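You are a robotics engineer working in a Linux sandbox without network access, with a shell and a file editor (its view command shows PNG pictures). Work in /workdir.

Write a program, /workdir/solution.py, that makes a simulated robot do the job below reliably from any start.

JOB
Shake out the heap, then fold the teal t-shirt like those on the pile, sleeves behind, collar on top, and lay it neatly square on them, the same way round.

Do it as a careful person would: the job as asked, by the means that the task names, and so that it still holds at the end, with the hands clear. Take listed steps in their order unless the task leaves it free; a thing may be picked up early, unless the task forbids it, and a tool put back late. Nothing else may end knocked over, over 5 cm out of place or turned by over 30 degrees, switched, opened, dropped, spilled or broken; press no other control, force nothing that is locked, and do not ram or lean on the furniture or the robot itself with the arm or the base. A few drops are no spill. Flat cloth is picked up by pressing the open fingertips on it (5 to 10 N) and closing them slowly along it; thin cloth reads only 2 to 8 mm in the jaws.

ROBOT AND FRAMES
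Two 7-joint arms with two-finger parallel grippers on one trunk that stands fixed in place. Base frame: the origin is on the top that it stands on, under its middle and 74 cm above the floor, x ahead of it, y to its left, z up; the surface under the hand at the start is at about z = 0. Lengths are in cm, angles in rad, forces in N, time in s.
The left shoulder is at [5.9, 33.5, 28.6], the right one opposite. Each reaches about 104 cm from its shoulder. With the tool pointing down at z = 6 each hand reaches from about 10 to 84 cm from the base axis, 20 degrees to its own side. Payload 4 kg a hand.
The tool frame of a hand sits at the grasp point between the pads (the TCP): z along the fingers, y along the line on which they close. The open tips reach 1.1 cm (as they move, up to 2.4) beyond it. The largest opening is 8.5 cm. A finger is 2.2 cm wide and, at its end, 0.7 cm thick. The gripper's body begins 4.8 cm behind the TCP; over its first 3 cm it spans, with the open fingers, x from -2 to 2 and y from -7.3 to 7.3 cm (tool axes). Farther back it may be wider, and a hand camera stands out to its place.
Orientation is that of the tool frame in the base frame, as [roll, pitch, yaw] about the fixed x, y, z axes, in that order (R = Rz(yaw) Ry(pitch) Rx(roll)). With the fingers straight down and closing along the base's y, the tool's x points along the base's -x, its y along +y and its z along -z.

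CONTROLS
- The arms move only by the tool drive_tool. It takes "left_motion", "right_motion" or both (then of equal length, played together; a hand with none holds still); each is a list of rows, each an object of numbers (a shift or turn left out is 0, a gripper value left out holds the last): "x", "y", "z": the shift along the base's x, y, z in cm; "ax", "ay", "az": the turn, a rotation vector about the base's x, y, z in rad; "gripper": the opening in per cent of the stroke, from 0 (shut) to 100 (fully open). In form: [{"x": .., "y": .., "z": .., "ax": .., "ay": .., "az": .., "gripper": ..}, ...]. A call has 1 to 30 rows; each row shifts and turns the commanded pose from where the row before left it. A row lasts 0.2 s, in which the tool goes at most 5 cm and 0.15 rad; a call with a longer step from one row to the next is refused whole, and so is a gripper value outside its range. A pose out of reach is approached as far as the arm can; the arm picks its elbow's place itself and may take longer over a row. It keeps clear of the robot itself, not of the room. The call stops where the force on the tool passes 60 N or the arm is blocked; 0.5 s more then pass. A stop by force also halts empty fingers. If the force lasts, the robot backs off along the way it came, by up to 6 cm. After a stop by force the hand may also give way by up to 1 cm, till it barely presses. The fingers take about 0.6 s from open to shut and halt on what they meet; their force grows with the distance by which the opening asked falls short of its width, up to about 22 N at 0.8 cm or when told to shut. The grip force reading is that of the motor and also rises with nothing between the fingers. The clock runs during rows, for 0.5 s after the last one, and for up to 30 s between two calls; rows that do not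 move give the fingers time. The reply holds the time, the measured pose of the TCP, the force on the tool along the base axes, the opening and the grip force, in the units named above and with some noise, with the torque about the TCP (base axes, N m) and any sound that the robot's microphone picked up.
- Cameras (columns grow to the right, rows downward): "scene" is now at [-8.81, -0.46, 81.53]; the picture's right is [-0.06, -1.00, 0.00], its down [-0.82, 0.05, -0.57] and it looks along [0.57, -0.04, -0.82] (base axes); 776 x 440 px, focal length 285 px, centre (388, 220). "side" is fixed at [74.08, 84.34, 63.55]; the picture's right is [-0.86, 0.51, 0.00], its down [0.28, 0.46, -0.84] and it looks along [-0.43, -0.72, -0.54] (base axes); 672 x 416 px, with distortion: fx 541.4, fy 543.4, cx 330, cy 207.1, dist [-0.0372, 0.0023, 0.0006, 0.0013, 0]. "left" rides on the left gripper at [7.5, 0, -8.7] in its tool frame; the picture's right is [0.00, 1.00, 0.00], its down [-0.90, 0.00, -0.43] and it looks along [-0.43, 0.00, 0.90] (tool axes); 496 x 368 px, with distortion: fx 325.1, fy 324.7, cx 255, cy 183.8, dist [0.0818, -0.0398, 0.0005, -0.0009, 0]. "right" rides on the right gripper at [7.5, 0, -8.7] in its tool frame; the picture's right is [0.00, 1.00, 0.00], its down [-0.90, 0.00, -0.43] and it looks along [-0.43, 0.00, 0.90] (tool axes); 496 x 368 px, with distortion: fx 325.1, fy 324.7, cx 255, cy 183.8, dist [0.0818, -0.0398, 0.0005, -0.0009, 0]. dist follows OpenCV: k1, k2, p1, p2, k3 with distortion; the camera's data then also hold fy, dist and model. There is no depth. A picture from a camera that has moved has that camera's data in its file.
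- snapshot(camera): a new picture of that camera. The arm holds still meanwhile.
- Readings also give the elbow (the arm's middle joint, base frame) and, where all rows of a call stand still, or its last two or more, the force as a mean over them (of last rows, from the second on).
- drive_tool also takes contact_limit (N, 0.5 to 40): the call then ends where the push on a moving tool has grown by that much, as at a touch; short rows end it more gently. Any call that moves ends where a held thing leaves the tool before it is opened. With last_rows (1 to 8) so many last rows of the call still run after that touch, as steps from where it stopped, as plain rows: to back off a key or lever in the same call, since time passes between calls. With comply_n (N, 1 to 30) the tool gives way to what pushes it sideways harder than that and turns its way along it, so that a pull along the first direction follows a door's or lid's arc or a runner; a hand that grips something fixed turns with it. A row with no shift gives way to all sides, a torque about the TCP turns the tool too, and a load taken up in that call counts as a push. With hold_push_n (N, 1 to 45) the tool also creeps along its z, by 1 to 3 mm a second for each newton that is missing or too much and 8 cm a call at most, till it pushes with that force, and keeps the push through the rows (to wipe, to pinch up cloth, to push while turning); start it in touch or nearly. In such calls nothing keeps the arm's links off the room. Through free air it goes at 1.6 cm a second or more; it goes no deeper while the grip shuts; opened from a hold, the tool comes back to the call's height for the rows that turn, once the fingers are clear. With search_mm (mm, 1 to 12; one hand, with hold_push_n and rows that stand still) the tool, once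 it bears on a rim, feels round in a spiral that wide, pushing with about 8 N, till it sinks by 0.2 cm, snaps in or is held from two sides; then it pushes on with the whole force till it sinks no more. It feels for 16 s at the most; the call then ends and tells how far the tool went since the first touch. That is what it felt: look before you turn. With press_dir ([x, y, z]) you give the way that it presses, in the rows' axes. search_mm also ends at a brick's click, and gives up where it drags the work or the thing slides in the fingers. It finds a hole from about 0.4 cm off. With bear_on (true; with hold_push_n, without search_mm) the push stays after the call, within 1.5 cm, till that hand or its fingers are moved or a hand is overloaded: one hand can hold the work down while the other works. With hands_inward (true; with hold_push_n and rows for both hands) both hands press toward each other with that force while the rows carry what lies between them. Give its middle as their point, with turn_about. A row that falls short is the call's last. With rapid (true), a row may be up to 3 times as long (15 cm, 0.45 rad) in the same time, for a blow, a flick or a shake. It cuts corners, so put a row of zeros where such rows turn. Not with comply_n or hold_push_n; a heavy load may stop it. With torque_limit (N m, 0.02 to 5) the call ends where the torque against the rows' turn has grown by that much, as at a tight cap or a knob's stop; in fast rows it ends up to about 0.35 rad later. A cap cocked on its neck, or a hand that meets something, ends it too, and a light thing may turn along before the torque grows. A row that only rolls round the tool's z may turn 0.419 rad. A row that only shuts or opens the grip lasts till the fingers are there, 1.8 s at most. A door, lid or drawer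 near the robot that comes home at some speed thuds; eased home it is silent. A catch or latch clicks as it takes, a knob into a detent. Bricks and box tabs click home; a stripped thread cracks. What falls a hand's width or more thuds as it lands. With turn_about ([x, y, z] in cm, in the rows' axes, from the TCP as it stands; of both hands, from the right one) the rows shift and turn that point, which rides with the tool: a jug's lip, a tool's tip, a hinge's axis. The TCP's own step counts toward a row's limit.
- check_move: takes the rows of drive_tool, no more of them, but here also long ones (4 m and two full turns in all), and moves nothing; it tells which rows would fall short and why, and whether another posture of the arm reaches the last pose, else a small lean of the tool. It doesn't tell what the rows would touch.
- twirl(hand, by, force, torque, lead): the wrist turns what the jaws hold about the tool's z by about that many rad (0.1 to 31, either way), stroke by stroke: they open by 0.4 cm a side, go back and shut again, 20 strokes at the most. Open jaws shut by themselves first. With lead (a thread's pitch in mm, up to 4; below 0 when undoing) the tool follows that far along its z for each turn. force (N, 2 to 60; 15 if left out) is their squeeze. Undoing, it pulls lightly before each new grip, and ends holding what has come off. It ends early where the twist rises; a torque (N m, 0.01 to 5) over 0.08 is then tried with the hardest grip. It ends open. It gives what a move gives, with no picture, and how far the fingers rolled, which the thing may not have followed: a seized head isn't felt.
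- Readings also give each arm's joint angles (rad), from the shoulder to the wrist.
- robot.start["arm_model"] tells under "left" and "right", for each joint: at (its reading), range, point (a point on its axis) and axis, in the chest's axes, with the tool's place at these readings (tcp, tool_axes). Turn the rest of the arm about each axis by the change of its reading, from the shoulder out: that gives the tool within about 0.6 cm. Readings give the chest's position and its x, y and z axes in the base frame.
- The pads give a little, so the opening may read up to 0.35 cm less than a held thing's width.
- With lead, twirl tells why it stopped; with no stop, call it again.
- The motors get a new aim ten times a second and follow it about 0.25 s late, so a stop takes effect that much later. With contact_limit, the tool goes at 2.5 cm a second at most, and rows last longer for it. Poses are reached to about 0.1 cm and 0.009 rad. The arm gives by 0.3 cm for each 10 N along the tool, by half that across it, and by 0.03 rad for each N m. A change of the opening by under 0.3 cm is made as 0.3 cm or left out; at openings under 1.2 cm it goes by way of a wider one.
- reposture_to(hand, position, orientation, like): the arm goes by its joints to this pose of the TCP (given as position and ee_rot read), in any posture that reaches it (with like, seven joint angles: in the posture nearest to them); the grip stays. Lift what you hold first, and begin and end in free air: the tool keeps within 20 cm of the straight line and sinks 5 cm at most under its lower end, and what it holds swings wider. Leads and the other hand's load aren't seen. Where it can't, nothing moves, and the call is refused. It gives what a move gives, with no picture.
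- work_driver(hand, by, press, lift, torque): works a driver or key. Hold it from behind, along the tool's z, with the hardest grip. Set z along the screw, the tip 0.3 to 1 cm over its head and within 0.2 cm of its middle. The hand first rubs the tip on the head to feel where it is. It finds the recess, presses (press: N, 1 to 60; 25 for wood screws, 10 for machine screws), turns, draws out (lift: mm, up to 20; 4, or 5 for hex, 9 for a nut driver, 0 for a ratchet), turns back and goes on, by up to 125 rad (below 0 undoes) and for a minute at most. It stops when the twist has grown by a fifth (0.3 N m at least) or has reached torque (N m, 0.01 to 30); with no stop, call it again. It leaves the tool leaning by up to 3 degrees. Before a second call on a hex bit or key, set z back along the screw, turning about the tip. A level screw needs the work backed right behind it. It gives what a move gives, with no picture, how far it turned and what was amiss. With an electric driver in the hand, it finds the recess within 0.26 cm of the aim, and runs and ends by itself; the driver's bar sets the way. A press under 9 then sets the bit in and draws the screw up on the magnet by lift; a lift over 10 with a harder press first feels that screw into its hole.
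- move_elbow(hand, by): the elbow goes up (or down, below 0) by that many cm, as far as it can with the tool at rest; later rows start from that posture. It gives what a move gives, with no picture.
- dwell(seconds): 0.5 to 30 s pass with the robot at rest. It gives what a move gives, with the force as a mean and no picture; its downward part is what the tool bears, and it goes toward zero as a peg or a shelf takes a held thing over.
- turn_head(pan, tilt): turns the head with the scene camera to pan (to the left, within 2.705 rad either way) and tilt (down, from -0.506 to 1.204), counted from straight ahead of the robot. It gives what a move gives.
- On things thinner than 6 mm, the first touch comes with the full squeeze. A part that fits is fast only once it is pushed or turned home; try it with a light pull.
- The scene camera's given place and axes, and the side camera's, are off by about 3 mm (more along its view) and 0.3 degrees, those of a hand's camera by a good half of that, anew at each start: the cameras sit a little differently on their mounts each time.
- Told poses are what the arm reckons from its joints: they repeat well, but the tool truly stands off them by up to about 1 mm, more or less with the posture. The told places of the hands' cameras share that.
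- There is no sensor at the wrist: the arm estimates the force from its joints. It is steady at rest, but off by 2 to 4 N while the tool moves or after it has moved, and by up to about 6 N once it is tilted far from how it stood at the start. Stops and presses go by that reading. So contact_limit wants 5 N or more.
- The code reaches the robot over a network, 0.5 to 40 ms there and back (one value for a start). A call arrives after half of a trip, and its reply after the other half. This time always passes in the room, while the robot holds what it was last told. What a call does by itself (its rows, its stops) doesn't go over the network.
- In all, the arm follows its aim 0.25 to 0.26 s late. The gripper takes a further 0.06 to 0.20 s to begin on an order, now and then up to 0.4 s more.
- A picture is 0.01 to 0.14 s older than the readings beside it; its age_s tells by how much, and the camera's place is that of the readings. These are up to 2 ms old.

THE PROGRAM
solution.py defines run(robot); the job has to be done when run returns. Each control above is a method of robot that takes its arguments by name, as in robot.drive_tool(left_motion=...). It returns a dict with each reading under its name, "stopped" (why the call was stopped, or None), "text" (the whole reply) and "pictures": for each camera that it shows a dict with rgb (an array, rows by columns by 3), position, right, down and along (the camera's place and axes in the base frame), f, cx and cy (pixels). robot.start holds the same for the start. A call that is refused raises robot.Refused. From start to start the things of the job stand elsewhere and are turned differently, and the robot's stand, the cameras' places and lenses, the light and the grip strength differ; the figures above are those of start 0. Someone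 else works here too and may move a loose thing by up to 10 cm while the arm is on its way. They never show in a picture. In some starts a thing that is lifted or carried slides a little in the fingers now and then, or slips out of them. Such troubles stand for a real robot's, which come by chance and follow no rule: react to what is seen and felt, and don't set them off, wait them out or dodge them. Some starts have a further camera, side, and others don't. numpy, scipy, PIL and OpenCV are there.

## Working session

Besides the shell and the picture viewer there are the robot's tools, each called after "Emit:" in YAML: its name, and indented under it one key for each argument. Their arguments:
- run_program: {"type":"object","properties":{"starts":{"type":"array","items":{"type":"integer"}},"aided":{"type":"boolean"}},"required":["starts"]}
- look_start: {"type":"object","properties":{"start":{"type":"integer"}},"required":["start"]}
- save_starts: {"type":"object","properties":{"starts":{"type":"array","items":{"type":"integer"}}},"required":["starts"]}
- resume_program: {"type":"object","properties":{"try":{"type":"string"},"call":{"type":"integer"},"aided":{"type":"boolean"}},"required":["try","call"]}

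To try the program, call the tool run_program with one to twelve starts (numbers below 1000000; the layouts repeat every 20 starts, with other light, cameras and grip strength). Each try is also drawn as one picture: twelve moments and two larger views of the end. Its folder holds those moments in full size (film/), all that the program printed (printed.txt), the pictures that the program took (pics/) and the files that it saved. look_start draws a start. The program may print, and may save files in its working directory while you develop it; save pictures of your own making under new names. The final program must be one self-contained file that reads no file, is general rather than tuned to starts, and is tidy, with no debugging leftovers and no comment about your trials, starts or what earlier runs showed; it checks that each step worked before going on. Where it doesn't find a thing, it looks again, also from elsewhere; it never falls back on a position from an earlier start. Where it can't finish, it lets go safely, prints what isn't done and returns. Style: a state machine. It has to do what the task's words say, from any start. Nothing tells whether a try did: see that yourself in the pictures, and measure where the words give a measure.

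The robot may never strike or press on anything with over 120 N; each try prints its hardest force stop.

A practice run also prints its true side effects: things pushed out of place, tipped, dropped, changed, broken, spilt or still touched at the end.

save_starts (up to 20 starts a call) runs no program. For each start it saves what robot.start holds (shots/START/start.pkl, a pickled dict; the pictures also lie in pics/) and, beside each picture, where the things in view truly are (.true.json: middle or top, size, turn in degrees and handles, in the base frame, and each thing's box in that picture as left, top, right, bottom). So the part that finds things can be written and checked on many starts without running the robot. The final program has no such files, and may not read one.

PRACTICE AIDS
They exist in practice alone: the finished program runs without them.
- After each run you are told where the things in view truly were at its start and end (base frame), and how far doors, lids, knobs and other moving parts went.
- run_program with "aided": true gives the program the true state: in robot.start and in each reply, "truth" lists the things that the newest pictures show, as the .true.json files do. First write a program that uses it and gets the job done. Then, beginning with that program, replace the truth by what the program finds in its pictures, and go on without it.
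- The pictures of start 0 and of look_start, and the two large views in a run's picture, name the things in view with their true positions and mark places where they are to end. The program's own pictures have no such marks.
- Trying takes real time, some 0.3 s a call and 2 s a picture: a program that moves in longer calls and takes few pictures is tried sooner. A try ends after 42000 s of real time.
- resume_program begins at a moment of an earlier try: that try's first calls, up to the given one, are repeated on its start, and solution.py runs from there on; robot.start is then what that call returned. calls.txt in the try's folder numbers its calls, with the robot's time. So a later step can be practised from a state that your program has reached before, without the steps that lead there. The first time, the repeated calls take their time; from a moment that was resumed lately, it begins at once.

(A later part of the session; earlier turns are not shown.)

```bash
cd /workdir; cat src/b_see.py src/c_shirt.py
```

```text
# ---------------------------------------------------------------- seeing
# Pictures are laid flat onto a map of the table: index [i, j] is the place ORIGIN + CELL * (i, j).

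CELL = 0.25
ORIGIN = np.array([-15.0, -75.0])
MAP_SHAPE = (440, 600)
PLACES = ORIGIN + CELL * np.moveaxis(np.indices(MAP_SHAPE), 0, -1)


def to_map(xy):
    return (np.asarray(xy, float) - ORIGIN) / CELL


def sample(layer, xy):
    index = np.clip(np.rint(to_map(xy)).astype(int), 0, np.array(MAP_SHAPE) - 1)
    return layer[index[..., 0], index[..., 1]]


def filled(polygon):
    mask = np.zeros(MAP_SHAPE, np.uint8)
    cv2.fillPoly(mask, [np.rint(to_map(polygon)[:, ::-1] * 16).astype(np.int32)], 1, shift=4)
    return mask > 0


def disc(radius):
    size = 2 * int(round(radius / CELL)) + 1
    return cv2.getStructuringElement(cv2.MORPH_ELLIPSE, (size, size))


def morph(mask, operation, radius):
    return cv2.morphologyEx(mask.astype(np.uint8), operation, disc(radius)) > 0


def signed_distance(mask):
    """Distance in cm from the mask's edge, positive inside."""
    inside = mask.astype(np.uint8)
    distance = [cv2.distanceTransform(m, cv2.DIST_L2, 5) for m in (inside, 1 - inside)]
    return CELL * np.where(mask, distance[0] - 0.5, 0.5 - distance[1])


def blobs(mask, least_area):
    """The connected parts of a mask with their holes filled, largest first."""
    contours, _ = cv2.findContours(mask.astype(np.uint8), cv2.RETR_EXTERNAL, cv2.CHAIN_APPROX_NONE)
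    parts = []
    for contour in sorted(contours, key=cv2.contourArea, reverse=True):
        if cv2.contourArea(contour) * CELL ** 2 >= least_area:
            parts.append(cv2.drawContours(np.zeros(mask.shape, np.uint8), [contour], 0, 1, -1) > 0)
    return parts


def outline(mask):
    contours, _ = cv2.findContours(mask.astype(np.uint8), cv2.RETR_EXTERNAL, cv2.CHAIN_APPROX_NONE)
    return ORIGIN + CELL * np.concatenate(contours)[:, 0, ::-1]


def hull(points):
    return cv2.convexHull(np.asarray(points, np.float32))[:, 0].astype(float)


def area(mask):
    return np.count_nonzero(mask) * CELL ** 2


def project(picture, xyz):
    """Column, row and depth of points in a picture."""
    offset = np.asarray(xyz, float) - picture["position"]
    depth = offset @ np.asarray(picture["along"])
    ahead = np.maximum(depth, 1.0)
    x, y = offset @ np.asarray(picture["right"]) / ahead, offset @ np.asarray(picture["down"]) / ahead
    lost = depth < 1.0
    if picture.get("dist") is not None:
        k1, k2, p1, p2, k3 = picture["dist"]
        r2 = x * x + y * y
        lost = lost | (r2 > 1.4)
        gain = 1 + r2 * (k1 + r2 * (k2 + r2 * k3))
        x, y = (x * gain + 2 * p1 * x * y + p2 * (r2 + 2 * x * x),
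                y * gain + p1 * (r2 + 2 * y * y) + 2 * p2 * x * y)
    column = picture["cx"] + picture["f"] * x
    row = picture["cy"] + picture.get("fy", picture["f"]) * y
    return np.where(lost, -1e3, column), np.where(lost, -1e3, row), depth


def unblocked(picture, spheres, on_hand):
    """The pixels of a picture that neither the spheres nor a hand camera's open fingers hide."""
    free = np.ones(picture["rgb"].shape[:2], np.uint8)
    pinhole = dict(picture, dist=None)
    for sphere in spheres:
        sight = sphere[:3] - picture["position"]
        across = unit(np.cross(sight, picture["right"]))
        turn = np.linspace(0, 2 * np.pi, 12, endpoint=False)[:, None]
        rim = sphere[:3] + 1.15 * sphere[3] * (np.cos(turn) * across
                                               + np.sin(turn) * unit(np.cross(sight, across)))
        column, row, depth = project(pinhole, rim)
        if depth.min() > 8:
            cv2.fillConvexPoly(free, np.rint(np.c_[column, row]).astype(np.int32), 0)
    if on_hand:
        row, column = np.indices(free.shape)
        free[(row > picture["cy"] + 0.11 * picture["f"])
             & (np.abs(column - picture["cx"]) > 0.29 * picture["f"])] = 0
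    free[:2] = free[-2:] = free[:, :2] = free[:, -2:] = 0
    return free


def without(picture, corners):
    """The picture with the convex body that has these corners blanked out."""
    column, row, _ = project(dict(picture, dist=None), corners)
    free = picture["free"].copy()
    cv2.fillConvexPoly(free, np.rint(hull(np.c_[column, row])).astype(np.int32), 0)
    return dict(picture, free=free)


def resample(picture, xyz):
    """Colours that a picture shows at the points xyz (rows, columns, 3), and where it shows any."""
    column, row, _ = (a.astype(np.float32) for a in project(picture, xyz))
    colour = cv2.remap(picture["rgb"], column, row, cv2.INTER_LINEAR)
    seen = cv2.remap(picture["free"], column, row, cv2.INTER_NEAREST) > 0
    return cv2.GaussianBlur(colour.astype(np.float32), (0, 0), 0.7) + 1, seen


def is_teal(colour):
    r, g, b = np.moveaxis(colour, -1, 0)
    return (r < 0.62 * np.minimum(g, b)) & (g > 22) & (b < 1.4 * g) & (g < 1.3 * b)


def is_yellow(colour):
    r, g, b = np.moveaxis(colour, -1, 0)
    return (b < 0.55 * g) & (r > 0.8 * g) & (r < 1.3 * g) & (g > 60)


def is_wood(colour):
    r, g, b = np.moveaxis(colour, -1, 0)
    return (r > 1.08 * g) & (r < 1.6 * g) & (b < 0.85 * g)


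class View:
    """Pictures laid flat at a height; the first picture that shows a place counts."""

    def __init__(self, pictures, height):
        self.colour = np.ones(MAP_SHAPE + (3,), np.float32)
        self.seen = np.zeros(MAP_SHAPE, bool)
        for picture in reversed(pictures):
            colour, seen = resample(picture, at_height(PLACES, height))
            self.colour[seen] = colour[seen]
            self.seen |= seen
        self.teal = is_teal(self.colour) & self.seen
        self.yellow = is_yellow(self.colour) & self.seen


def find_table(view):
    """The table top: the hull of the even grey that lies in front of the mast."""
    chroma = view.colour / view.colour[..., 1:2]
    near = view.seen & ~view.teal & (length(PLACES - [18, 0]) < 22)
    tint, level = np.median(chroma[near], 0), np.median(view.colour[near][:, 1])
    grey = (view.seen & (np.abs(chroma - tint).max(-1) < 0.09)
            & (np.abs(np.log(view.colour[..., 1] / level)) < 0.55))
    parts = [p for p in blobs(morph(grey, cv2.MORPH_OPEN, 1.5), 100) if (p & near).any()]
    return filled(hull(np.concatenate([outline(p) for p in parts]))) if parts else None


def rectangle(mask):
    """Middle, angle and sizes of the rectangle that fits a mask, unmoved by small ears."""
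    points = PLACES[mask]
    some = points[::5]

    def extent(cloud, angle):
        return np.percentile(turned(cloud, -angle), [2, 98], axis=0)

    angles = np.radians(np.arange(0, 90, 3.0))
    for step in (0.5, None):
        angle = min(angles, key=lambda a: np.prod(np.diff(extent(some, a), axis=0)))
        if step:
            angles = angle + np.radians(np.arange(-3, 3.1, step))
    low, high = extent(points, angle)
    return turned((low + high) / 2, angle), angle, (high - low) / 0.96


# ---------------------------------------------------------------- the shirt's pattern
# Pattern axes: u across the shirt, v from the hem to the neck. Face down, +u is the wearer's right.

HEM, CUFF = np.array([17.0, 0.0]), np.array([27.5, 33.0])
HALF_PATTERN = np.array([HEM, [17.0, 26.5], [20.6, 25.2], CUFF, [16.3, 41.8], [6.5, 45.5], [2.5, 44.0]])
PATTERN = np.r_[HALF_PATTERN, HALF_PATTERN[::-1] * [-1, 1]]
MIDDLE = np.array([0.0, 23.0])
SHIRT_LENGTH = 45.5
CHEST_PRINT = np.array([0.0, 30.0])


def on_side(point, side):
    return np.asarray(point, float) * [side, 1]


class Frame:
    """Places of the pattern on the table; many at once where middle and neck have leading axes."""

    def __init__(self, middle, neck):
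        self.middle, self.neck = np.asarray(middle, float), np.asarray(neck, float)

    def along(self, vectors):
        vectors = np.asarray(vectors, float)
        shape = self.neck.shape + (1,) * vectors.ndim
        return turned(vectors, self.neck.reshape(shape) - np.pi / 2)

    def to_table(self, points):
        points = np.asarray(points, float)
        shape = self.neck.shape + (1,) * (points.ndim - 1) + (2,)
        return self.middle.reshape(shape) + self.along(points - MIDDLE)

    def to_pattern(self, points):
        return turned(points - self.middle, np.pi / 2 - self.neck) + MIDDLE

    def tracks(self, local):
        """Poses given in pattern axes, on the table."""
        turn = self.neck.reshape(self.neck.shape + (1,) * (local.ndim - 1)) - np.pi / 2
        return poses(self.to_table(local[..., :2]), local[..., 2], local[..., 3] + turn,
                     self.along(local[..., 4:]))


def mirrored(points, normal, offset):
    return points - 2 * (points @ normal - offset)[..., None] * normal


def folded_pattern(angle, offset):
    """The pattern about its middle, folded once: the part that stays and the flap."""
    normal, points = direction(angle), PATTERN - MIDDLE
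    beyond = points @ normal - offset
    parts = ([], [])
    for i, j in zip(range(-1, len(points) - 1), range(len(points))):
        if (beyond[i] > 0) != (beyond[j] > 0):
            cut = points[i] + (points[j] - points[i]) * beyond[i] / (beyond[i] - beyond[j])
            parts[0].append(cut)
            parts[1].append(cut)
        parts[int(beyond[j] > 0)].append(points[j])
    return np.reshape(parts[0], (-1, 2)), mirrored(np.reshape(parts[1], (-1, 2)), normal, offset)


WINDOW, WINDOW_CELL, RAYS = 160, 0.5, 72


def drawn(polygons):
    """Polygons about the origin, drawn into a square window."""
    window = np.zeros((WINDOW, WINDOW), np.uint8)
    for polygon in polygons:
        if len(polygon) > 2:
            corners = (polygon[:, ::-1] / WINDOW_CELL + WINDOW // 2) * 64
            cv2.fillPoly(window, [corners.astype(np.int32)], 1, shift=6)
    return window


def star(window):
    """A window's centroid, and how far the shape reaches from it along each ray."""
    moments = cv2.moments(window, True)
    centre = np.array([moments["m01"], moments["m10"]]) / moments["m00"]
    steps = np.arange(0, 80.0)
    rays = (centre + direction(np.arange(RAYS) * 2 * np.pi / RAYS)[:, None] * steps[:, None]).astype(np.float32)
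    inside = cv2.remap(window, rays[..., 1], rays[..., 0], cv2.INTER_NEAREST)
    return (centre - WINDOW // 2) * WINDOW_CELL, (inside * steps).max(1) * WINDOW_CELL


class Fit:
    """The pattern, flat or folded once, as it fits an outline."""

    def __init__(self, values, cost, overlap):
        self.frame = Frame(values[:2], values[2] + np.pi / 2)
        self.fold = values[3:]
        self.cost, self.overlap = cost, overlap

    def beyond_fold(self, point):
        return (point - MIDDLE) @ direction(self.fold[0]) - self.fold[1]

    def layers(self):
        return [self.frame.to_table(part + MIDDLE) for part in folded_pattern(*self.fold)]

    def locate(self, point, vectors):
        """Where a point of the pattern lies, and how directions at it run."""
        vectors = np.asarray(vectors, float)
        if self.beyond_fold(point) > 0:
            normal = direction(self.fold[0])
            point = mirrored(point - MIDDLE, normal, self.fold[1]) + MIDDLE
            vectors = mirrored(vectors, normal, 0.0)
        return self.frame.to_table(point), self.frame.along(vectors)

    def cover(self, point):
        """How deep a point of the pattern lies within the other layer."""
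        other = self.layers()[int(self.beyond_fold(point) <= 0)]
        if len(other) < 3:
            return -np.inf
        place = self.locate(point, [0, 1])[0]
        return cv2.pointPolygonTest(other.astype(np.float32), tuple(map(float, place)), True)


class Matcher:
    """Fits the pattern to the shirt's outline."""

    NO_FOLD = (0.0, 99.0)

    def __init__(self):
        self.folds = [self.NO_FOLD]
        for angle in np.radians(np.arange(0, 360, 7.5)):
            reach = ((PATTERN - MIDDLE) @ direction(angle)).max()
            self.folds += [(angle, offset) for offset in np.arange(0, reach - 3, 2.0)]
        centres, stars = zip(*(star(drawn(folded_pattern(*fold))) for fold in self.folds))
        self.centres, self.stars = np.array(centres), np.array(stars)

    def fit(self, mask, seen, flat):
        """Fits to a mask, the best first."""
        origin = PLACES[mask].mean(0)
        places = origin + WINDOW_CELL * (np.moveaxis(np.indices((WINDOW, WINDOW)), 0, -1) - WINDOW // 2)
        depth, known = sample(signed_distance(mask), places), sample(seen | mask, places)
        shape = (depth > -0.2).astype(np.uint8)
        weight = (known * np.minimum(0.5 + np.abs(depth), 3.0)).astype(np.float32)
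        centre, reach = star(shape)
        count = 1 if flat else len(self.folds)
        misses = np.stack([np.abs(self.stars[:count] - np.roll(reach, -k)).mean(1) for k in range(RAYS)], 1)

        def model(values):
            fold = values[3:] if len(values) > 3 else self.NO_FOLD
            return drawn([turned(part, values[2]) + values[:2] for part in folded_pattern(*fold)])

        def cost(values):
            return float(np.vdot(weight, model(values) ^ shape)) * WINDOW_CELL ** 2 / 170

        seeds = []
        for index in np.argsort(misses, axis=None)[:400]:
            which, turn = divmod(index, RAYS)
            turn *= 2 * np.pi / RAYS
            seed = np.r_[centre - turned(self.centres[which], turn), turn, self.folds[which]]
            if len(seeds) < (2 if flat else 10) and all(
                    max(abs(wrap(seed[2] - s[2])), abs(wrap(seed[3] - s[3]))) > 0.4 for s in seeds):
                seeds.append(seed)
        fits = []
        for seed in seeds:
            seed = seed[:3] if flat else seed
            simplex = np.r_[[seed], seed + np.diag([1.5, 1.5, 0.08, 0.1, 1.5][:len(seed)])]
            best = minimize(cost, seed, method="Nelder-Mead",
                            options=dict(initial_simplex=simplex, maxfev=220, xatol=0.01, fatol=0.002))
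            ours, theirs = (model(best.x) > 0) & known, shape > 0
            values = np.r_[best.x[:2] + origin, best.x[2:], self.NO_FOLD if flat else ()]
            fits.append(Fit(values, best.fun, np.sum(ours & theirs) / np.sum(ours | theirs)))
        return sorted(fits, key=lambda fit: fit.cost)


def corner_near(rim, place, outward, radius):
    """The outline's outermost point in a direction near a place, or None where it has no corner."""
    near = rim[length(rim - place) < radius]
    if not len(near):
        return None
    out = near @ outward
    corner = near[out > out.max() - 0.25].mean(0)
    return corner if length(corner - place) < radius - 0.6 else None


def tip_of(mask, towards):
    """The mask's outermost point in a direction, and the way that it points."""
    rim, points = outline(mask), PLACES[mask]
    out = rim @ towards
    near = rim[(out > out.max() - 0.4) & (length(rim - rim[out.argmax()]) < 3)]
    tip = near.mean(0)
    return tip, unit(tip - points[length(points - tip) < 5].mean(0))


def longest_way(mask):
    """The direction and length of a mask's longest chord."""
    corners = hull(outline(mask))
    chords = (corners[:, None] - corners).reshape(-1, 2)
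    chord = chords[length(chords).argmax()]
    return unit(chord), length(chord)
```

```bash
cd /workdir; cat dev.py mock.py lg.py vw.py t3.py t5.py; ls; ls runs runs/008* | head -40
```

```text
# ================= DEV =================
import time as _t, pickle as _pk, traceback as _tb
_LOG=open('log.txt','w'); _T0=_t.time(); _TRUTH={}
def L(*a): print(*a,file=_LOG,flush=True)
def R1(x): return np.round(np.asarray(x,float),1).tolist()
class Proxy:
    def __init__(s,r): s.r=r; s.start=r.start; s.Refused=r.Refused; s.n=0
    def __getattr__(s,name):
        def call(**k):
            a=getattr(s.r,name)(**k); s.n+=1
            for t in a.get('truth',[]) or []:
                if t.get('name')=='teal t-shirt': _TRUTH.update(t)
            if name=='snapshot':
                p=a['pictures'][k['camera']]; _pk.dump(dict(a,pictures={k['camera']:p},T=dict(_TRUTH)),open(f"snap_{s.n:03d}_{k['camera']}.pkl",'wb'))
                L(f"  {s.n} snap {k['camera']}", *( [_TRUTH['own_corners'],'neck',_TRUTH['neck'],'open',_TRUTH['lies_open'],'top',_TRUTH['top_z']] if _TRUTH else []))
            elif 'clock' in a:
                rows=len(k.get('left_motion') or k.get('right_motion') or [])
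                L(f"  {s.n} {_t.time()-_T0:.0f}s clk {a['clock']:.1f} {name[:5]} {rows} {[x[:6] for x in k if 'motion' not in x]}",*[f"{h[0]}{R1(a[h+'_position'])} w{a[h+'_grip_width']} F{R1(a[h+'_force'])} q3={a[h+'_joint angles'][2]:.1f} q7={a[h+'_joint angles'][6]:.1f}" for h in HANDS],a['stopped'] or '')
                extra=[l for l in a.get('text','').split('\n') if l and not l.startswith(('clock','left_','right_','chest','head','left joints','right joints'))]
                if extra and not a['stopped']: L('      TEXT',extra)
            return a
        return call
def _wrap(cls,name,before=None,after=None):
    f=getattr(cls,name)
    def g(s,*a,**k):
        if before: before(s,*a)
        r=f(s,*a,**k)
        if after: after(s,r,*a)
        return r
    g.__name__=name; setattr(cls,name,g)
_N=[0]
def _save(job,tag):
    _N[0]+=1
    _pk.dump(dict(colour=(job.view.colour-1).astype(np.uint8),seen=job.view.seen,shirt=job.shirt,T=dict(_TRUTH),hist=list(job.history),call=job.robot.n),open(f'view_{_N[0]:02d}_{tag}.pkl','wb'))
for _n in ('survey','inspect','shake','stretch','spread','fold_sides','fold_half','stack','check_stack','let_go'):
    _wrap(Job,_n,before=lambda s,n=_n:L('STATE',n))
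_wrap(Job,'see_shirt',after=lambda s,r,*a:(_save(s,s.history[-1]),L('  shirt area',round(area(s.shirt)),'long',R1(longest_way(s.shirt)[1])) if r else None))
_wrap(Job,'measure_pile',after=lambda s,p,*a:L('  pile',R1(p.middle),'collar',R1(np.degrees(wrap(p.collar))),R1(p.size),'top',R1(p.top),'emblem',R1(turned(p.emblem-p.middle,-p.collar))))
def _kp(f): return np.array([f.locate(on_side(p,s),[0,1])[0] for p in (HEM,CUFF) for s in (1,-1)])
def _err(f):
    if not _TRUTH: return 0
    T=np.array(_TRUTH['own_corners'])[:,:2]; K=_kp(f)
    return min(length(K-T).max(),length(K[[1,0,3,2]]-T).max(),length(K[[1,0,2,3]]-T).max(),length(K[[0,1,3,2]]-T).max())
_wrap(Matcher,'fit',after=lambda s,r,*a:L('  fits',[f'c{f.cost:.2f} o{f.overlap:.2f} e{_err(f):.0f}' for f in r[:4]],R1(r[0].frame.middle),R1(np.degrees(wrap(r[0].frame.neck)))))
_LAY={}
_wrap(Planner,'two_hand_lay',after=lambda s,r,*a:_LAY.update({id(r[1]):(r[1],R1(r[0]),R1(a[0].middle[r[2]]),R1(np.degrees(a[0].neck[r[2]])))}))
_wrap(Job,'lay',before=lambda s,p,*a:L('  lay',*_LAY[id(p)][1:]))
_wrap(Job,'hang',before=lambda s,p,*a:L('  hang ease',R1(ease(p))))
_wrap(Planner,'flat_lay',after=lambda s,r,now,h,side:L('  hem hand',h,'side',side) if now is _JOB[0].arms.pose else None)
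_JOB=[]
_unw=Arms.unwound
def _unwound(s,paths):
    if _JOB[0].history[-1] not in ('inspect','stretch'): L('  ease',R1(ease(paths)))
    return _unw(s,paths)
Arms.unwound=_unwound
_pic=Arms.picture
_move=Arms.move
def _mv(s,*legs,**k):
    r=_move(s,*legs,**k)
    if FILM and any(LEAST_HOLD<s.opening(h)<2 for h in HANDS) and 'contact_limit' not in k:
        for c in ('side','scene'):
            if c in s.robot.start['pictures']: s.robot.r.snapshot(camera=c); s.robot.n+=1
    return r
Arms.move=_mv
FILM=True
_stl=Job.side_to_lift
def _side_to_lift(s,fits):
    if HELP and _TRUTH and _err(fits[0])>9:
        good=[f for f in fits if _err(f)<9]
        L('  HELP: best fit is wrong;',len(good),'good ones')
        if not good: return None
        fits=good
    return _stl(s,fits)
Job.side_to_lift=_side_to_lift
HELP=True
VARIANTS=[{},dict(side_lean=0.0,half_lean=0.0,drag=3.0),dict(side_lean=0.8,side_opening=32,half_lean=0.7,shake=2,drag=8.0)]
MOST_SECONDS=175
def print(*a,**k):
    import builtins
    builtins.print(*a,**dict(k,file=_LOG,flush=True))
def run(robot):
    v=VARIANTS[int(sum(abs(x)*100 for x in robot.start['left_position'])+0.5)%len(VARIANTS)]; TUNE.update(v); L('VARIANT',v)
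    job=Job(Proxy(robot)); _JOB.append(job); job.history+=globals().get('PRE',[])
    try: job.run()
    except GiveUp as e: L('GIVEUP',e)
    except Exception: L(_tb.format_exc())
    L('END',' '.join(job.history))
import pickle,sys,os,json,runpy,numpy as np,cv2
sys.path.insert(0,'/workdir')
from kin import *
import vis
from scipy.spatial import Delaunay
HALF=np.array([[17,0],[17,26.5],[20.6,25.2],[27.5,33],[16.3,41.8],[6.5,45.5],[2.5,44]]); PAT=np.r_[HALF,HALF[::-1]*[-1,1]]
FLAT=eval(os.environ.get('FLAT','None'))
class Cloth:
    def __init__(s,c,seed,FLAT=None):
        rim=np.concatenate([np.linspace(a,b,int(np.linalg.norm(b-a)/2)+1,endpoint=False) for a,b in zip(PAT,np.roll(PAT,-1,0))])
        ins=lambda p:cv2.pointPolygonTest(PAT.astype(np.float32),(float(p[0]),float(p[1])),True)
        g=[(u+(j%2),v) for j,v in enumerate(np.arange(0,46,1.75)) for u in np.arange(-28,28,2.)]
        s.uv=np.r_[rim,[p for p in g if ins(p)>1.0]]; t=Delaunay(s.uv).simplices; s.t=np.array([k for k in t if ins(s.uv[k].mean(0))>0.05])
        e=np.unique(np.sort(np.r_[s.t[:,:2],s.t[:,1:],s.t[:,::2]],1),axis=0); D=np.linalg.norm(s.uv[:,None]-s.uv,axis=2)
        b=np.argwhere(np.triu((D>3.2)&(D<3.7))); s.e=np.r_[e,b]; s.k=np.r_[np.ones(len(e)),np.full(len(b),0.004)]; s.l=D[s.e[:,0],s.e[:,1]]; s.D=D
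        r=np.random.RandomState(seed); s.x=np.c_[s.uv-[0,23],np.full(len(s.uv),.3)]
        for i in range(0 if FLAT else 4):
            a=r.rand()*6.28; n=np.array([np.cos(a),np.sin(a),0]); s.x-=np.r_[s.x.mean(0)[:2],0]; d=s.x@n-r.rand()*4; m=d>0; s.x[m]-=2*d[m,None]*n; s.x[m,2]+=.01
        s.x[:,:2]+=c[:2]-s.x[:,:2].mean(0)
        if FLAT: a=np.radians(FLAT[2]-90); s.x[:,:2]=(s.uv-[0,23])@np.array([[np.cos(a),np.sin(a)],[-np.sin(a),np.cos(a)]])+FLAT[:2]
        s.v=np.zeros_like(s.x); s.held={}; s.order=r.rand(len(s.x))*0; s.time=0
        import scipy.sparse as sp
        n=len(s.e); s.G=sp.csr_matrix((np.r_[np.ones(n),-np.ones(n)],(np.r_[np.arange(n),np.arange(n)],np.r_[s.e[:,0],s.e[:,1]]))); s.GT=s.G.T.tocsr()
    def step(s,tips0,tips1,floor):
        if not s.held and np.abs(s.v).max()<1: return
        N=100; dt=.2/N
        for i in range(N):
            s.v[:,2]-=981*dt; s.v*=0.992; p=s.x+s.v*dt
            for it in range(3):
                for h,(idx,off) in s.held.items(): p[idx]=tips0[h][0]+(tips1[h][0]-tips0[h][0])*(i+1)/N+off@tips1[h][1].T
                d=s.G@p; L=np.sqrt((d*d).sum(1))+1e-9; p-=s.GT@(d*(s.k*(L-s.l)/L*0.25)[:,None])
            fl=floor(p); pen=fl-p[:,2]; m=(pen>0)&(s.x[:,2]>fl-1); dxy=(p-s.x)[m,:2]; n=np.linalg.norm(dxy,axis=1)+1e-9
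            p[m,:2]-=dxy*np.minimum(1,0.9*pen[m]/n)[:,None]; p[m,2]=fl[m]
            s.v=(p-s.x)/dt; s.x=p
        s.time+=.2; s.order[s.x[:,2]>floor(s.x)+.7]=s.time
class R:
    class Refused(Exception): pass
    def __init__(s,i,seed):
        s.start=pickle.load(open(f'/workdir/shots/{i}/start.pkl','rb')); T=json.load(open(f'/workdir/shots/{i}/pics/000_scene.true.json'))['things']
        s.s=dict(s.start); s.arm={h:Arm(s.start['arm_model'][h],np.array(s.start['chest position'])) for h in('left','right')}
        s.c=Cloth(np.array(T[0]['centre']),seed); s.pc=np.array(T[1]['centre'][:2]); s.pa=np.radians(T[1]['yaw']+90); s.cams=s.start['pictures']; s.n=0
        s.table=np.array([[81,-7],[23,-63],[-65,26],[-7,82.]]) if i==6 else np.array([[83,10],[-5,-78],[-65,-18],[23,70.]])
        s.turn_head(0,1); s.ax=np.array([[np.cos(s.pa),np.sin(s.pa)],[-np.sin(s.pa),np.cos(s.pa)]])
    def floor(s,p):
        q=np.abs((p[:,:2]-s.pc)@s.ax.T); return np.where((q[:,0]<12.2)&(q[:,1]<10.7),5.2,0.3)
    def pose(s,h): return np.array(s.s[h+'_position']),Rot.from_euler('xyz',s.s[h+'_ee_rot']).as_matrix()
    def tips(s): return {h:(s.pose(h)[0]+2.4*s.pose(h)[1][:,2],s.pose(h)[1]) for h in('left','right')}
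    def drive_tool(s,left_motion=None,right_motion=None,rapid=False,contact_limit=None,hold_push_n=None,**k):
        M={h:m for h,m in(('left',left_motion),('right',right_motion)) if m}; n=len(next(iter(M.values()))); assert n<=30 and all(len(m)==n for m in M.values()); s.s['stopped']=None
        json.dumps(M)
        for i in range(n):
            t0=s.tips()
            for h,rows in M.items():
                r=rows[i]; p,Rm=s.pose(h); q=np.array(s.s[h+'_joint angles'])
                d=np.array([r.get(a,0) for a in 'xyz']); w=np.array([r.get('a'+a,0) for a in 'xyz'])
                assert np.linalg.norm(d)<=(15 if rapid else 5) and np.linalg.norm(w)<=(.45 if rapid else .15)
                p=p+d; Rm=rotv(w)@Rm
                if hold_push_n: p[2]=(s.floor(p[None])[0]+0.1)-2.4*Rm[2,2]
                q0=q.copy(); q0[2]=0; q,e=s.arm[h].ik(p,Rm,q,q0=q0)
                if e>0.02: print('IK short',s.n,h,p.round(1),round(e,2),q.round(2))
                s.s[h+'_position']=p.tolist(); s.s[h+'_ee_rot']=Rot.from_matrix(Rm).as_euler('xyz').tolist(); s.s[h+'_joint angles']=q.tolist(); s.s[h+'_elbow']=s.arm[h].fk(q)[2][3].tolist()
                if 'gripper' in r:
                    assert 0<=r['gripper']<=100
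                    if r['gripper']==0 and h not in s.c.held and s.s[h+'_grip_width']>0:
                        l=(s.c.x-(p+2.4*Rm[:,2]))@Rm; idx=np.where((np.abs(l[:,0])<1.6)&(np.abs(l[:,1])<2.2)&(np.abs(l[:,2])<2.5))[0]
                        s.s[h+'_grip_width']=0.4 if len(idx) else 0
                        if len(idx):
                            d=s.c.x[idx]-s.c.x.mean(0); far=l[idx,1]*np.sign(l[:,1].mean()); off=np.c_[l[idx,0],np.zeros(len(idx)),-(far.max()-far)*0.8-0.3]; s.c.held[h]=(idx,off)
                    elif r['gripper']>0: s.c.held.pop(h,None); s.s[h+'_grip_width']=r['gripper']*.085
            s.c.step(t0,s.tips(),s.floor); s.s['clock']+=.2
            if contact_limit and len(s.c.held)==2:
                a,b=[v[0] for v in s.c.held.values()]
                if (np.linalg.norm(s.c.x[a][:,None]-s.c.x[b],axis=2)-s.c.D[np.ix_(a,b)]).max()>1: s.s['stopped']='contact'; break
        for i in range(2): s.c.step(s.tips(),s.tips(),s.floor)
        s.s['clock']+=.5; s.n+=1; return dict(s.s)
    def snapshot(s,camera):
        c=dict(s.cams[camera]); s.n+=1; s.k=getattr(s,'k',0)+1
        if FLAT and s.k==4: s.c=Cloth(np.zeros(3),0,FLAT)
        if camera in('left','right'):
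            p,Rm=s.pose(camera); c.update(position=p+Rm@[7.5,0,-8.7],right=Rm@[0,1,0],down=Rm@[-.902,0,-.432],along=Rm@[-.432,0,.902])
        im=np.zeros_like(c['rgb']); im[:]=(150,60,50)
        def poly(P,col):
            u,v=vis.project(dict(c,dist=None) if len(P)>30 else c,P)
            if u.min()>-9e3: cv2.fillPoly(im,[(np.c_[u,v]*16).astype(np.int32)],col,shift=4)
        T=np.concatenate([np.linspace(a,b,10) for a,b in zip(s.table,np.roll(s.table,-1,0))]); T[:,0]=np.maximum(T[:,0],-20); T=np.c_[T,np.zeros(len(T))]
        u,v=vis.project(dict(c,dist=None),T); k=u>-9e3; cv2.fillConvexPoly(im,cv2.convexHull(np.c_[u,v][k].astype(np.int32)),(140,160,158))
        box=np.array([[1,1],[1,-1],[-1,-1],[-1,1.]]); W=lambda q,z:np.c_[s.pc+q@s.ax,np.full(len(q),z)]
        poly(W(box*[14.2,11.5],.8),(200,155,100))
        for z in np.arange(1,5,.5): poly(W(box*[12.2,10.7],z),(30,120,128))
        a=np.linspace(0,6.28,20); poly(W(np.c_[np.cos(a),np.sin(a)]*4-[3.4,0],4.6),(225,200,40))
        X=s.c.x[s.c.t]; U=s.c.uv[s.c.t]; nrm=np.cross(X[:,1]-X[:,0],X[:,2]-X[:,0]); sg=np.sign(np.cross(np.c_[U[:,1]-U[:,0],np.zeros(len(U))],np.c_[U[:,2]-U[:,0],np.zeros(len(U))])[:,2])
        front=(nrm*(c['position']-X[:,0])).sum(1)*sg<0; u,v=vis.project(c,X); ord_=np.argsort(X[:,:,2].mean(1).round(0)+1e-4*s.c.order[s.c.t].mean(1))
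        for k in ord_:
            if u[k].min()>-9e3: cv2.fillConvexPoly(im,(np.c_[u[k],v[k]]*16).astype(np.int32),(225,200,40) if front[k] and np.linalg.norm(U[k].mean(0)-[0,30])<4 else ((35,135,140) if front[k] else (28,115,122)),shift=4)
        c['rgb']=im; vis.save(f'pics/{s.n:03d}_{camera}.png',im); a={}; a['pictures']={camera:c}
        K=lambda p:s.c.x[np.argmin(np.linalg.norm(s.c.uv-p,axis=1))].round(1).tolist()
        a['truth']=[dict(name='teal t-shirt',own_corners=[K(p) for p in([17,0],[-17,0],[27.5,33],[-27.5,33])],neck=K([0,44]),lies_open=0,top_z=0)]; return a
    def turn_head(s,pan,tilt):
        c=dict(s.cams['scene']); f=np.array([np.cos(pan),np.sin(pan),0]); z=np.array([0,0,1.])
        c.update(position=np.array([-9.1,0,81.2]),right=np.cross(f,z),along=f*np.cos(tilt)-z*np.sin(tilt),down=-f*np.sin(tilt)-z*np.cos(tilt)); s.cams=dict(s.cams,scene=c); s.n+=1; return dict(s.s)
    def dwell(s,seconds): return dict(s.s)
if __name__=='__main__':
    d=f'/workdir/runs/mock_{sys.argv[1]}_{sys.argv[2]}'; os.system(f'rm -rf {d}; mkdir -p {d}/pics'); os.chdir(d)
    runpy.run_path('/workdir/solution.py',init_globals=dict(PRE=['shake'] if FLAT else []))['run'](R(int(sys.argv[1]),int(sys.argv[2])))
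import sys,re
# lg.py run [level] [from] [to]: 0 = states and notes, 1 = + moves compact
d=sys.argv[1]; lv=int(sys.argv[2]) if len(sys.argv)>2 else 0
a,b=(int(sys.argv[3]),int(sys.argv[4])) if len(sys.argv)>3 else (0,9999)
n=0; out=[]
for l in open(f'runs/{d}/log.txt'):
    l=l.rstrip(); m=re.match(r'  (\d+) ',l)
    if m: n=int(m[1])
    if not a<=n<=b: continue
    if m:
        if ' snap ' in l:
            if lv>=2: out.append(l)
            continue
        if lv<1:
            if not re.search(r'q7=\S+ ?$',l): out.append('  STOP '+str(n)+' '+l.split('q7=')[-1][4:90])
            continue
        l=re.sub(r' \d+s clk','',l); l=re.sub(r"[\[\]',]",'',l); l=re.sub(r'(w\d+\.\d\d)\d+',r'\1',l); l=l.replace(' F0.0 0.0 0.0','').replace('drive ','')
        if lv<2: l=re.sub(r' q3=\S+ q7=\S+','',l)
    if l.startswith('STATE'): l=f'{n} {l[6:].upper()}'
    if 'TEXT' in l: l=l[:160]
    out.append(l)
print('\n'.join(out) if lv else re.sub(r'\n  +',' | ','\n'.join(out)))
import sys,glob,pickle
from vis import *
# vw.py run[,run..] ncols scale [filter]: the laid-flat views that the program saw
ims=[]
for d in sys.argv[1].split(','):
    for f in sorted(glob.glob(f'runs/{d}/view_*.pkl')):
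        tag=f.split('view_')[1][:-4]
        if len(sys.argv)>4 and not any(k in tag for k in sys.argv[4].split(',')): continue
        v=pickle.load(open(f,'rb')); im=v['colour'].copy(); im[~v['seen']]//=3
        if v['shirt'] is not None:
            cv2.drawContours(im,cv2.findContours(v['shirt'].astype(np.uint8),0,1)[0],-1,(255,255,255),1)
        if v['T']:
            for k,p in enumerate(v['T']['own_corners']+[v['T']['neck']]):
                cv2.circle(im,(int((p[1]+75)*4),int((p[0]+15)*4)),4,[(255,0,0),(255,0,0),(255,0,255),(255,0,255),(255,255,0)][k],-1)
        im=np.ascontiguousarray(im[50:390,120:490][::-1,::-1]); sc=float(sys.argv[3])
        im=cv2.resize(im,None,fx=sc,fy=sc,interpolation=cv2.INTER_AREA if sc<1 else cv2.INTER_CUBIC)
        cv2.putText(im,f"{d.split('_')[-1].replace('start','s')} {tag[:9]} c{v['call']}",(2,12),0,0.42,(255,255,0),1); ims.append(im)
save('v/a.png',sheet(ims,int(sys.argv[2]))); print(len(ims))
import runpy,json,sys,numpy as np,os,time
os.system('./mk.sh'); globals().update({k:v for k,v in runpy.run_path('solution.py').items() if not k.startswith('__')})
def planner(i):
    T=json.load(open(f'shots/{i}/pics/000_scene.true.json'))['things']
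    pile=Pile(np.array(T[1]['centre'][:2]),np.radians(T[1]['yaw']+90),np.array([24.4,21.5]),4.9,None)
    table=np.array([[81,-7],[23,-63],[-65,26],[-7,82.]]) if i==6 else np.array([[83,10],[-5,-78],[-65,-18],[23,70.]])
    return Planner(filled(table),pile),pile
if __name__=='__main__':
  for i in (3,0):
    t=time.time(); P,pile=planner(i); print('start',i,round(time.time()-t,1),'s',len(P.flat_merit),'best flat',P.flat_merit.max().round(1))
    for first in HANDS:
        for side in (1,-1):
            out=[]
            for hl in (90,-90):
                for hr in (90,-90):
                    now={'left':reaching('left',poses((44,16),56,np.radians(hl))),'right':reaching('right',poses((44,-16),56,np.radians(hr)))}
                    m,paths,b=P.two_hand_lay(P.flats,spreading_tracks(side),P.flat_merit,first,now)
                    out.append(f'{m:5.1f} {np.degrees(P.flats.neck[b]):3.0f} {P.flats.middle[b]}')
            print(first,side,' | '.join(out))
from t3 import *
for i in (3,0,2,13):
    t=time.time(); P,pile=planner(i); print('start',i,pile.middle,round(np.degrees(pile.collar)),round(time.time()-t,1),'s best flat',P.flats[1].max().round(1),P.first)
    for hold,name,sp,z in ((BY_SIDE,'S',20,53),(BY_HEM,'H',15,50)):
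      for first in HANDS[:2 if name=='S' else 1]:
        for side in (1,-1):
            out=[]
            for hl in (90,-90):
                for hr in (90,-90):
                    now={'left':reaching('left',poses((44,sp),z,np.radians(hl))),'right':reaching('right',poses((44,-sp),z,np.radians(hr)))}
                    m,paths,b=P.flat_lay(hold,now,first,side)
                    out.append(f'{m:5.1f} {np.degrees(P.flats[0].neck[b]):3.0f} {P.flats[0].middle[b]}')
            if i==3 or name=='H': print(' ',name,first[0],side,' | '.join(out))
    print('  stack', [round(float(both_hands(stacking_tracks(pile,l),P.first)[0]),1) for l in (0,.2,.4,.6,.8,1.0)])
    now={'left':poses((44,25),44,1.57),'right':poses((44,-25),44,1.57)}; m,_,b=P.sheet_lay(now); print('  sheet',m.round(1),P.sheets[0].middle[b],np.degrees(P.sheets[0].neck[b]), 'lanes',[P.lane(h)[[0,4],:2].round().tolist() for h in HANDS])
dev.py
exp.py
kin.py
lg.py
lib.py
mk.sh
mock.py
mock0.py
pics
runs
sh.py
shots
solution.py
src
src_008
start0
t1.py
t2.py
t3.py
t4.py
t5.py
v
vis.py
vw.py
runs:
002_start6
003_start0
004_start0
005_start0
005_start1
005_start4
006_start0
006_start1
006_start10
006_start11
006_start12
006_start2
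006_start3
006_start4
006_start5
006_start7
006_start8
006_start9
007_start2
007_start3
008_start0
008_start1
008_start10
008_start11
008_start12
008_start2
008_start3
008_start4
008_start5
008_start7
008_start8
008_start9
mock_0_1
mock_0_2
mock_0_3
mock_3_1
mock_3_2
mock_6_1
mock_7_3
```

```bash
cd /workdir; ls runs/008_start11 runs/008_start11/film; python lg.py 008_start11 0; python vw.py 008_start11 4 0.9
```

```text
runs/008_start11:
calls.txt
film
film.png
log.txt
pics
printed.txt
snap_003_scene.pkl
snap_005_right.pkl
snap_007_right.pkl
snap_009_scene.pkl
snap_017_scene.pkl
snap_032_scene.pkl
snap_042_scene.pkl
snap_048_scene.pkl
snap_050_left.pkl
snap_058_left.pkl
solution.py
view_01_inspect.pkl
view_02_inspect.pkl
view_03_inspect.pkl
view_04_inspect.pkl
view_05_fold_sides.pkl
view_06_fold_sides.pkl

runs/008_start11/film:
00_0s.png
01_16s.png
02_34s.png
03_42s.png
04_57s.png
05_70s.png
06_87s.png
07_100s.png
08_116s.png
09_137s.png
10_156s.png
11_175s.png
VARIANT {'side_lean': 0.8, 'side_opening': 32, 'half_lean': 0.7, 'shake': 2, 'drag': 8.0}
0 SURVEY | pile [29.5, 40.3] collar -53.0 [23.0, 20.5] top 4.1 emblem [-2.6, 0.8]
7 INSPECT | shirt area 353 long 25.5
9 SHAKE
15 INSPECT | shirt area 666 long 49.9
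17 STRETCH | hang ease 4.9 | STOP 23 stopped in row 11 (right hand): the force on the tool changed by as much as was asked; | lay 0.1 [43.0, -1.0] 0.0
30 INSPECT | shirt area 1283 long 55.1 | fits ['c5.63 o0.74 e49', 'c5.81 o0.74 e11'] [27.9, -5.4] 97.4 | fits ['c0.49 o0.94 e9', 'c2.24 o0.84 e47', 'c2.68 o0.83 e47', 'c3.21 o0.79 e49'] [35.8, -6.0] 0.6
32 SPREAD | hang ease 5.7 | hem hand right side 1 | lay -0.7 [41.0, 5.0] 120.0
46 INSPECT | shirt area 1629 long 55.8 | fits ['c0.66 o0.94 e4', 'c4.21 o0.79 e54'] [43.6, 9.3] 110.0
48 FOLD_SIDES | shirt area 1623 long 55.4 | fits ['c0.66 o0.94 e4', 'c4.13 o0.80 e54'] [43.2, 9.6] 108.1 | ease 2.2 | shirt area 1261 long 50.3 | ease 0.3 | TEXT ['right hand out of reach, approached as far as the arm can: row 5 (row 5: joint 6 at its end (1 is at the shoulder); short by 2.4 cm and 0.0 rad)']
fold_sides: an arm fell short of its goal
64 LET_GO | TEXT ['right hand out of reach, approached as far as the arm can: row 3 (row 3: joint 6 at its end (1 is at the shoulder); short by 2.3 cm and 0.017 rad)'
let_go: an arm fell short of its goal
65 LET_GO | TEXT ['right hand out of reach, approached as far as the arm can: row 3 (row 3: joint 6 at its end (1 is at the shoulder); short by 2.3 cm and 0.017 rad)'
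let_go: an arm fell short of its goal
66 LET_GO | TEXT ['right hand out of reach, approached as far as the arm can: row 3 (row 3: joint 6 at its end (1 is at the shoulder); short by 2.5 cm and 0.0 rad)']
let_go: an arm fell short of its goal
67 LET_GO | TEXT ['left hand out of reach, approached as far as the arm can: row 3 (row 3: joint 1, 6 at its end (1 is at the shoulder); short by 2.0 cm and 0.0 rad)'
let_go: an arm fell short of its goal
68 LET_GO | TEXT ['left hand out of reach, approached as far as the arm can: row 3 (row 3: joint 1, 6 at its end (1 is at the shoulder); short by 2.8 cm and 0.0 rad)'
let_go: an arm fell short of its goal
69 LET_GO | TEXT ['left hand out of reach, approached as far as the arm can: row 3 (row 3: joint 1, 6 at its end (1 is at the shoulder); short by 2.8 cm and 0.0 rad)'
let_go: an arm fell short of its goal
70 LET_GO | TEXT ['left hand out of reach, approached as far as the arm can: row 3 (row 3: joint 1, 6 at its end (1 is at the shoulder); short by 2.8 cm and 0.0 rad)'
let_go: an arm fell short of its goal
71 LET_GO | TEXT ['left hand out of reach, approached as far as the arm can: row 3 (row 3: joint 1, 6 at its end (1 is at the shoulder); short by 2.8 cm and 0.0 rad)'
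let_go: an arm fell short of its goal
72 LET_GO | TEXT ['left hand out of reach, approached as far as the arm can: row 3 (row 3: joint 1, 6 at its end (1 is at the shoulder); short by 2.8 cm and 0.0 rad)'
let_go: an arm fell short of its goal
73 LET_GO | TEXT ['left hand out of reach, approached as far as the arm can: row 3 (row 3: joint 1, 6 at its end (1 is at the shoulder); short by 2.8 cm and 0.0 rad)'
let_go: an arm fell short of its goal
74 LET_GO | TEXT ['left hand out of reach, approached as far as the arm can: row 3 (row 3: joint 1, 6 at its end (1 is at the shoulder); short by 2.8 cm and 0.0 rad)'
let_go: an arm fell short of its goal
75 LET_GO | TEXT ['left hand out of reach, approached as far as the arm can: row 3 (row 3: joint 1, 6 at its end (1 is at the shoulder); short by 2.8 cm and 0.0 rad)'
let_go: an arm fell short of its goal
76 LET_GO | TEXT ['left hand out of reach, approached as far as the arm can: row 3 (row 3: joint 1, 6 at its end (1 is at the shoulder); short by 2.8 cm and 0.0 rad)'
let_go: an arm fell short of its goal
77 LET_GO | TEXT ['left hand out of reach, approached as far as the arm can: row 3 (row 3: joint 1, 6 at its end (1 is at the shoulder); short by 2.8 cm and 0.0 rad)'
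let_go: an arm fell short of its goal
78 LET_GO | TEXT ['left hand out of reach, approached as far as the arm can: row 3 (row 3: joint 1, 6 at its end (1 is at the shoulder); short by 2.9 cm and 0.0 rad)'
let_go: an arm fell short of its goal
79 LET_GO | TEXT ['left hand out of reach, approached as far as the arm can: row 3 (row 3: joint 1, 6 at its end (1 is at the shoulder); short by 2.9 cm and 0.0 rad)'
let_go: an arm fell short of its goal
80 LET_GO | TEXT ['left hand out of reach, approached as far as the arm can: row 3 (row 3: joint 1, 3, 6 at its end (1 is at the shoulder); short by 2.9 cm and 0.0 ra
let_go: an arm fell short of its goal
81 LET_GO | TEXT ['left hand out of reach, approached as far as the arm can: row 3 (row 3: joint 1, 3, 6 at its end (1 is at the shoulder); short by 2.9 cm and 0.0 ra
let_go: an arm fell short of its goal
82 LET_GO | TEXT ['left hand out of reach, approached as far as the arm can: row 3 (row 3: joint 1, 3, 6 at its end (1 is at the shoulder); short by 2.9 cm and 0.0 ra
let_go: an arm fell short of its goal
83 LET_GO | TEXT ['left hand out of reach, approached as far as the arm can: row 3 (row 3: joint 1, 3, 6 at its end (1 is at the shoulder); short by 2.9 cm and 0.0 ra
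let_go: an arm fell short of its goal
84 LET_GO | TEXT ['left hand out of reach, approached as far as the arm can: row 3 (row 3: joint 1, 3, 6 at its end (1 is at the shoulder); short by 2.9 cm and 0.0 ra
let_go: an arm fell short of its goal
85 LET_GO | TEXT ['left hand out of reach, approached as far as the arm can: row 3 (row 3: joint 1, 3, 6 at its end (1 is at the shoulder); short by 2.9 cm and 0.0 ra
let_go: an arm fell short of its goal
86 LET_GO | TEXT ['left hand out of reach, approached as far as the arm can: row 3 (row 3: joint 1, 3, 6 at its end (1 is at the shoulder); short by 2.9 cm and 0.0 ra
let_go: an arm fell short of its goal
87 LET_GO | TEXT ['left hand out of reach, approached as far as the arm can: row 3 (row 3: joint 1, 3, 6 at its end (1 is at the shoulder); short by 2.9 cm and 0.0 ra
let_go: an arm fell short of its goal
88 LET_GO | TEXT ['left hand out of reach, approached as far as the arm can: row 3 (row 3: joint 1, 3, 6 at its end (1 is at the shoulder); short by 2.9 cm and 0.0 ra
let_go: an arm fell short of its goal
89 LET_GO | TEXT ['left hand out of reach, approached as far as the arm can: row 3 (row 3: joint 1, 3, 6 at its end (1 is at the shoulder); short by 2.9 cm and 0.0 ra
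let_go: an arm fell short of its goal
90 LET_GO | TEXT ['left hand out of reach, approached as far as the arm can: row 3 (row 3: joint 1, 3, 6 at its end (1 is at the shoulder); short by 2.9 cm and 0.0 ra
let_go: an arm fell short of its goal
91 LET_GO | TEXT ['left hand out of reach, approached as far as the arm can: row 3 (row 3: joint 1, 3, 6 at its end (1 is at the shoulder); short by 2.9 cm and 0.0 ra
let_go: an arm fell short of its goal
GIVEUP too many attempts
END survey inspect shake inspect stretch inspect spread inspect fold_sides let_go let_go let_go let_go let_go let_go let_go let_go let_go let_go let_go let_go let_go let_go let_go let_go let_go let_go let_go let_go let_go let_go let_go let_go let_go let_go let_go let_go
6
```

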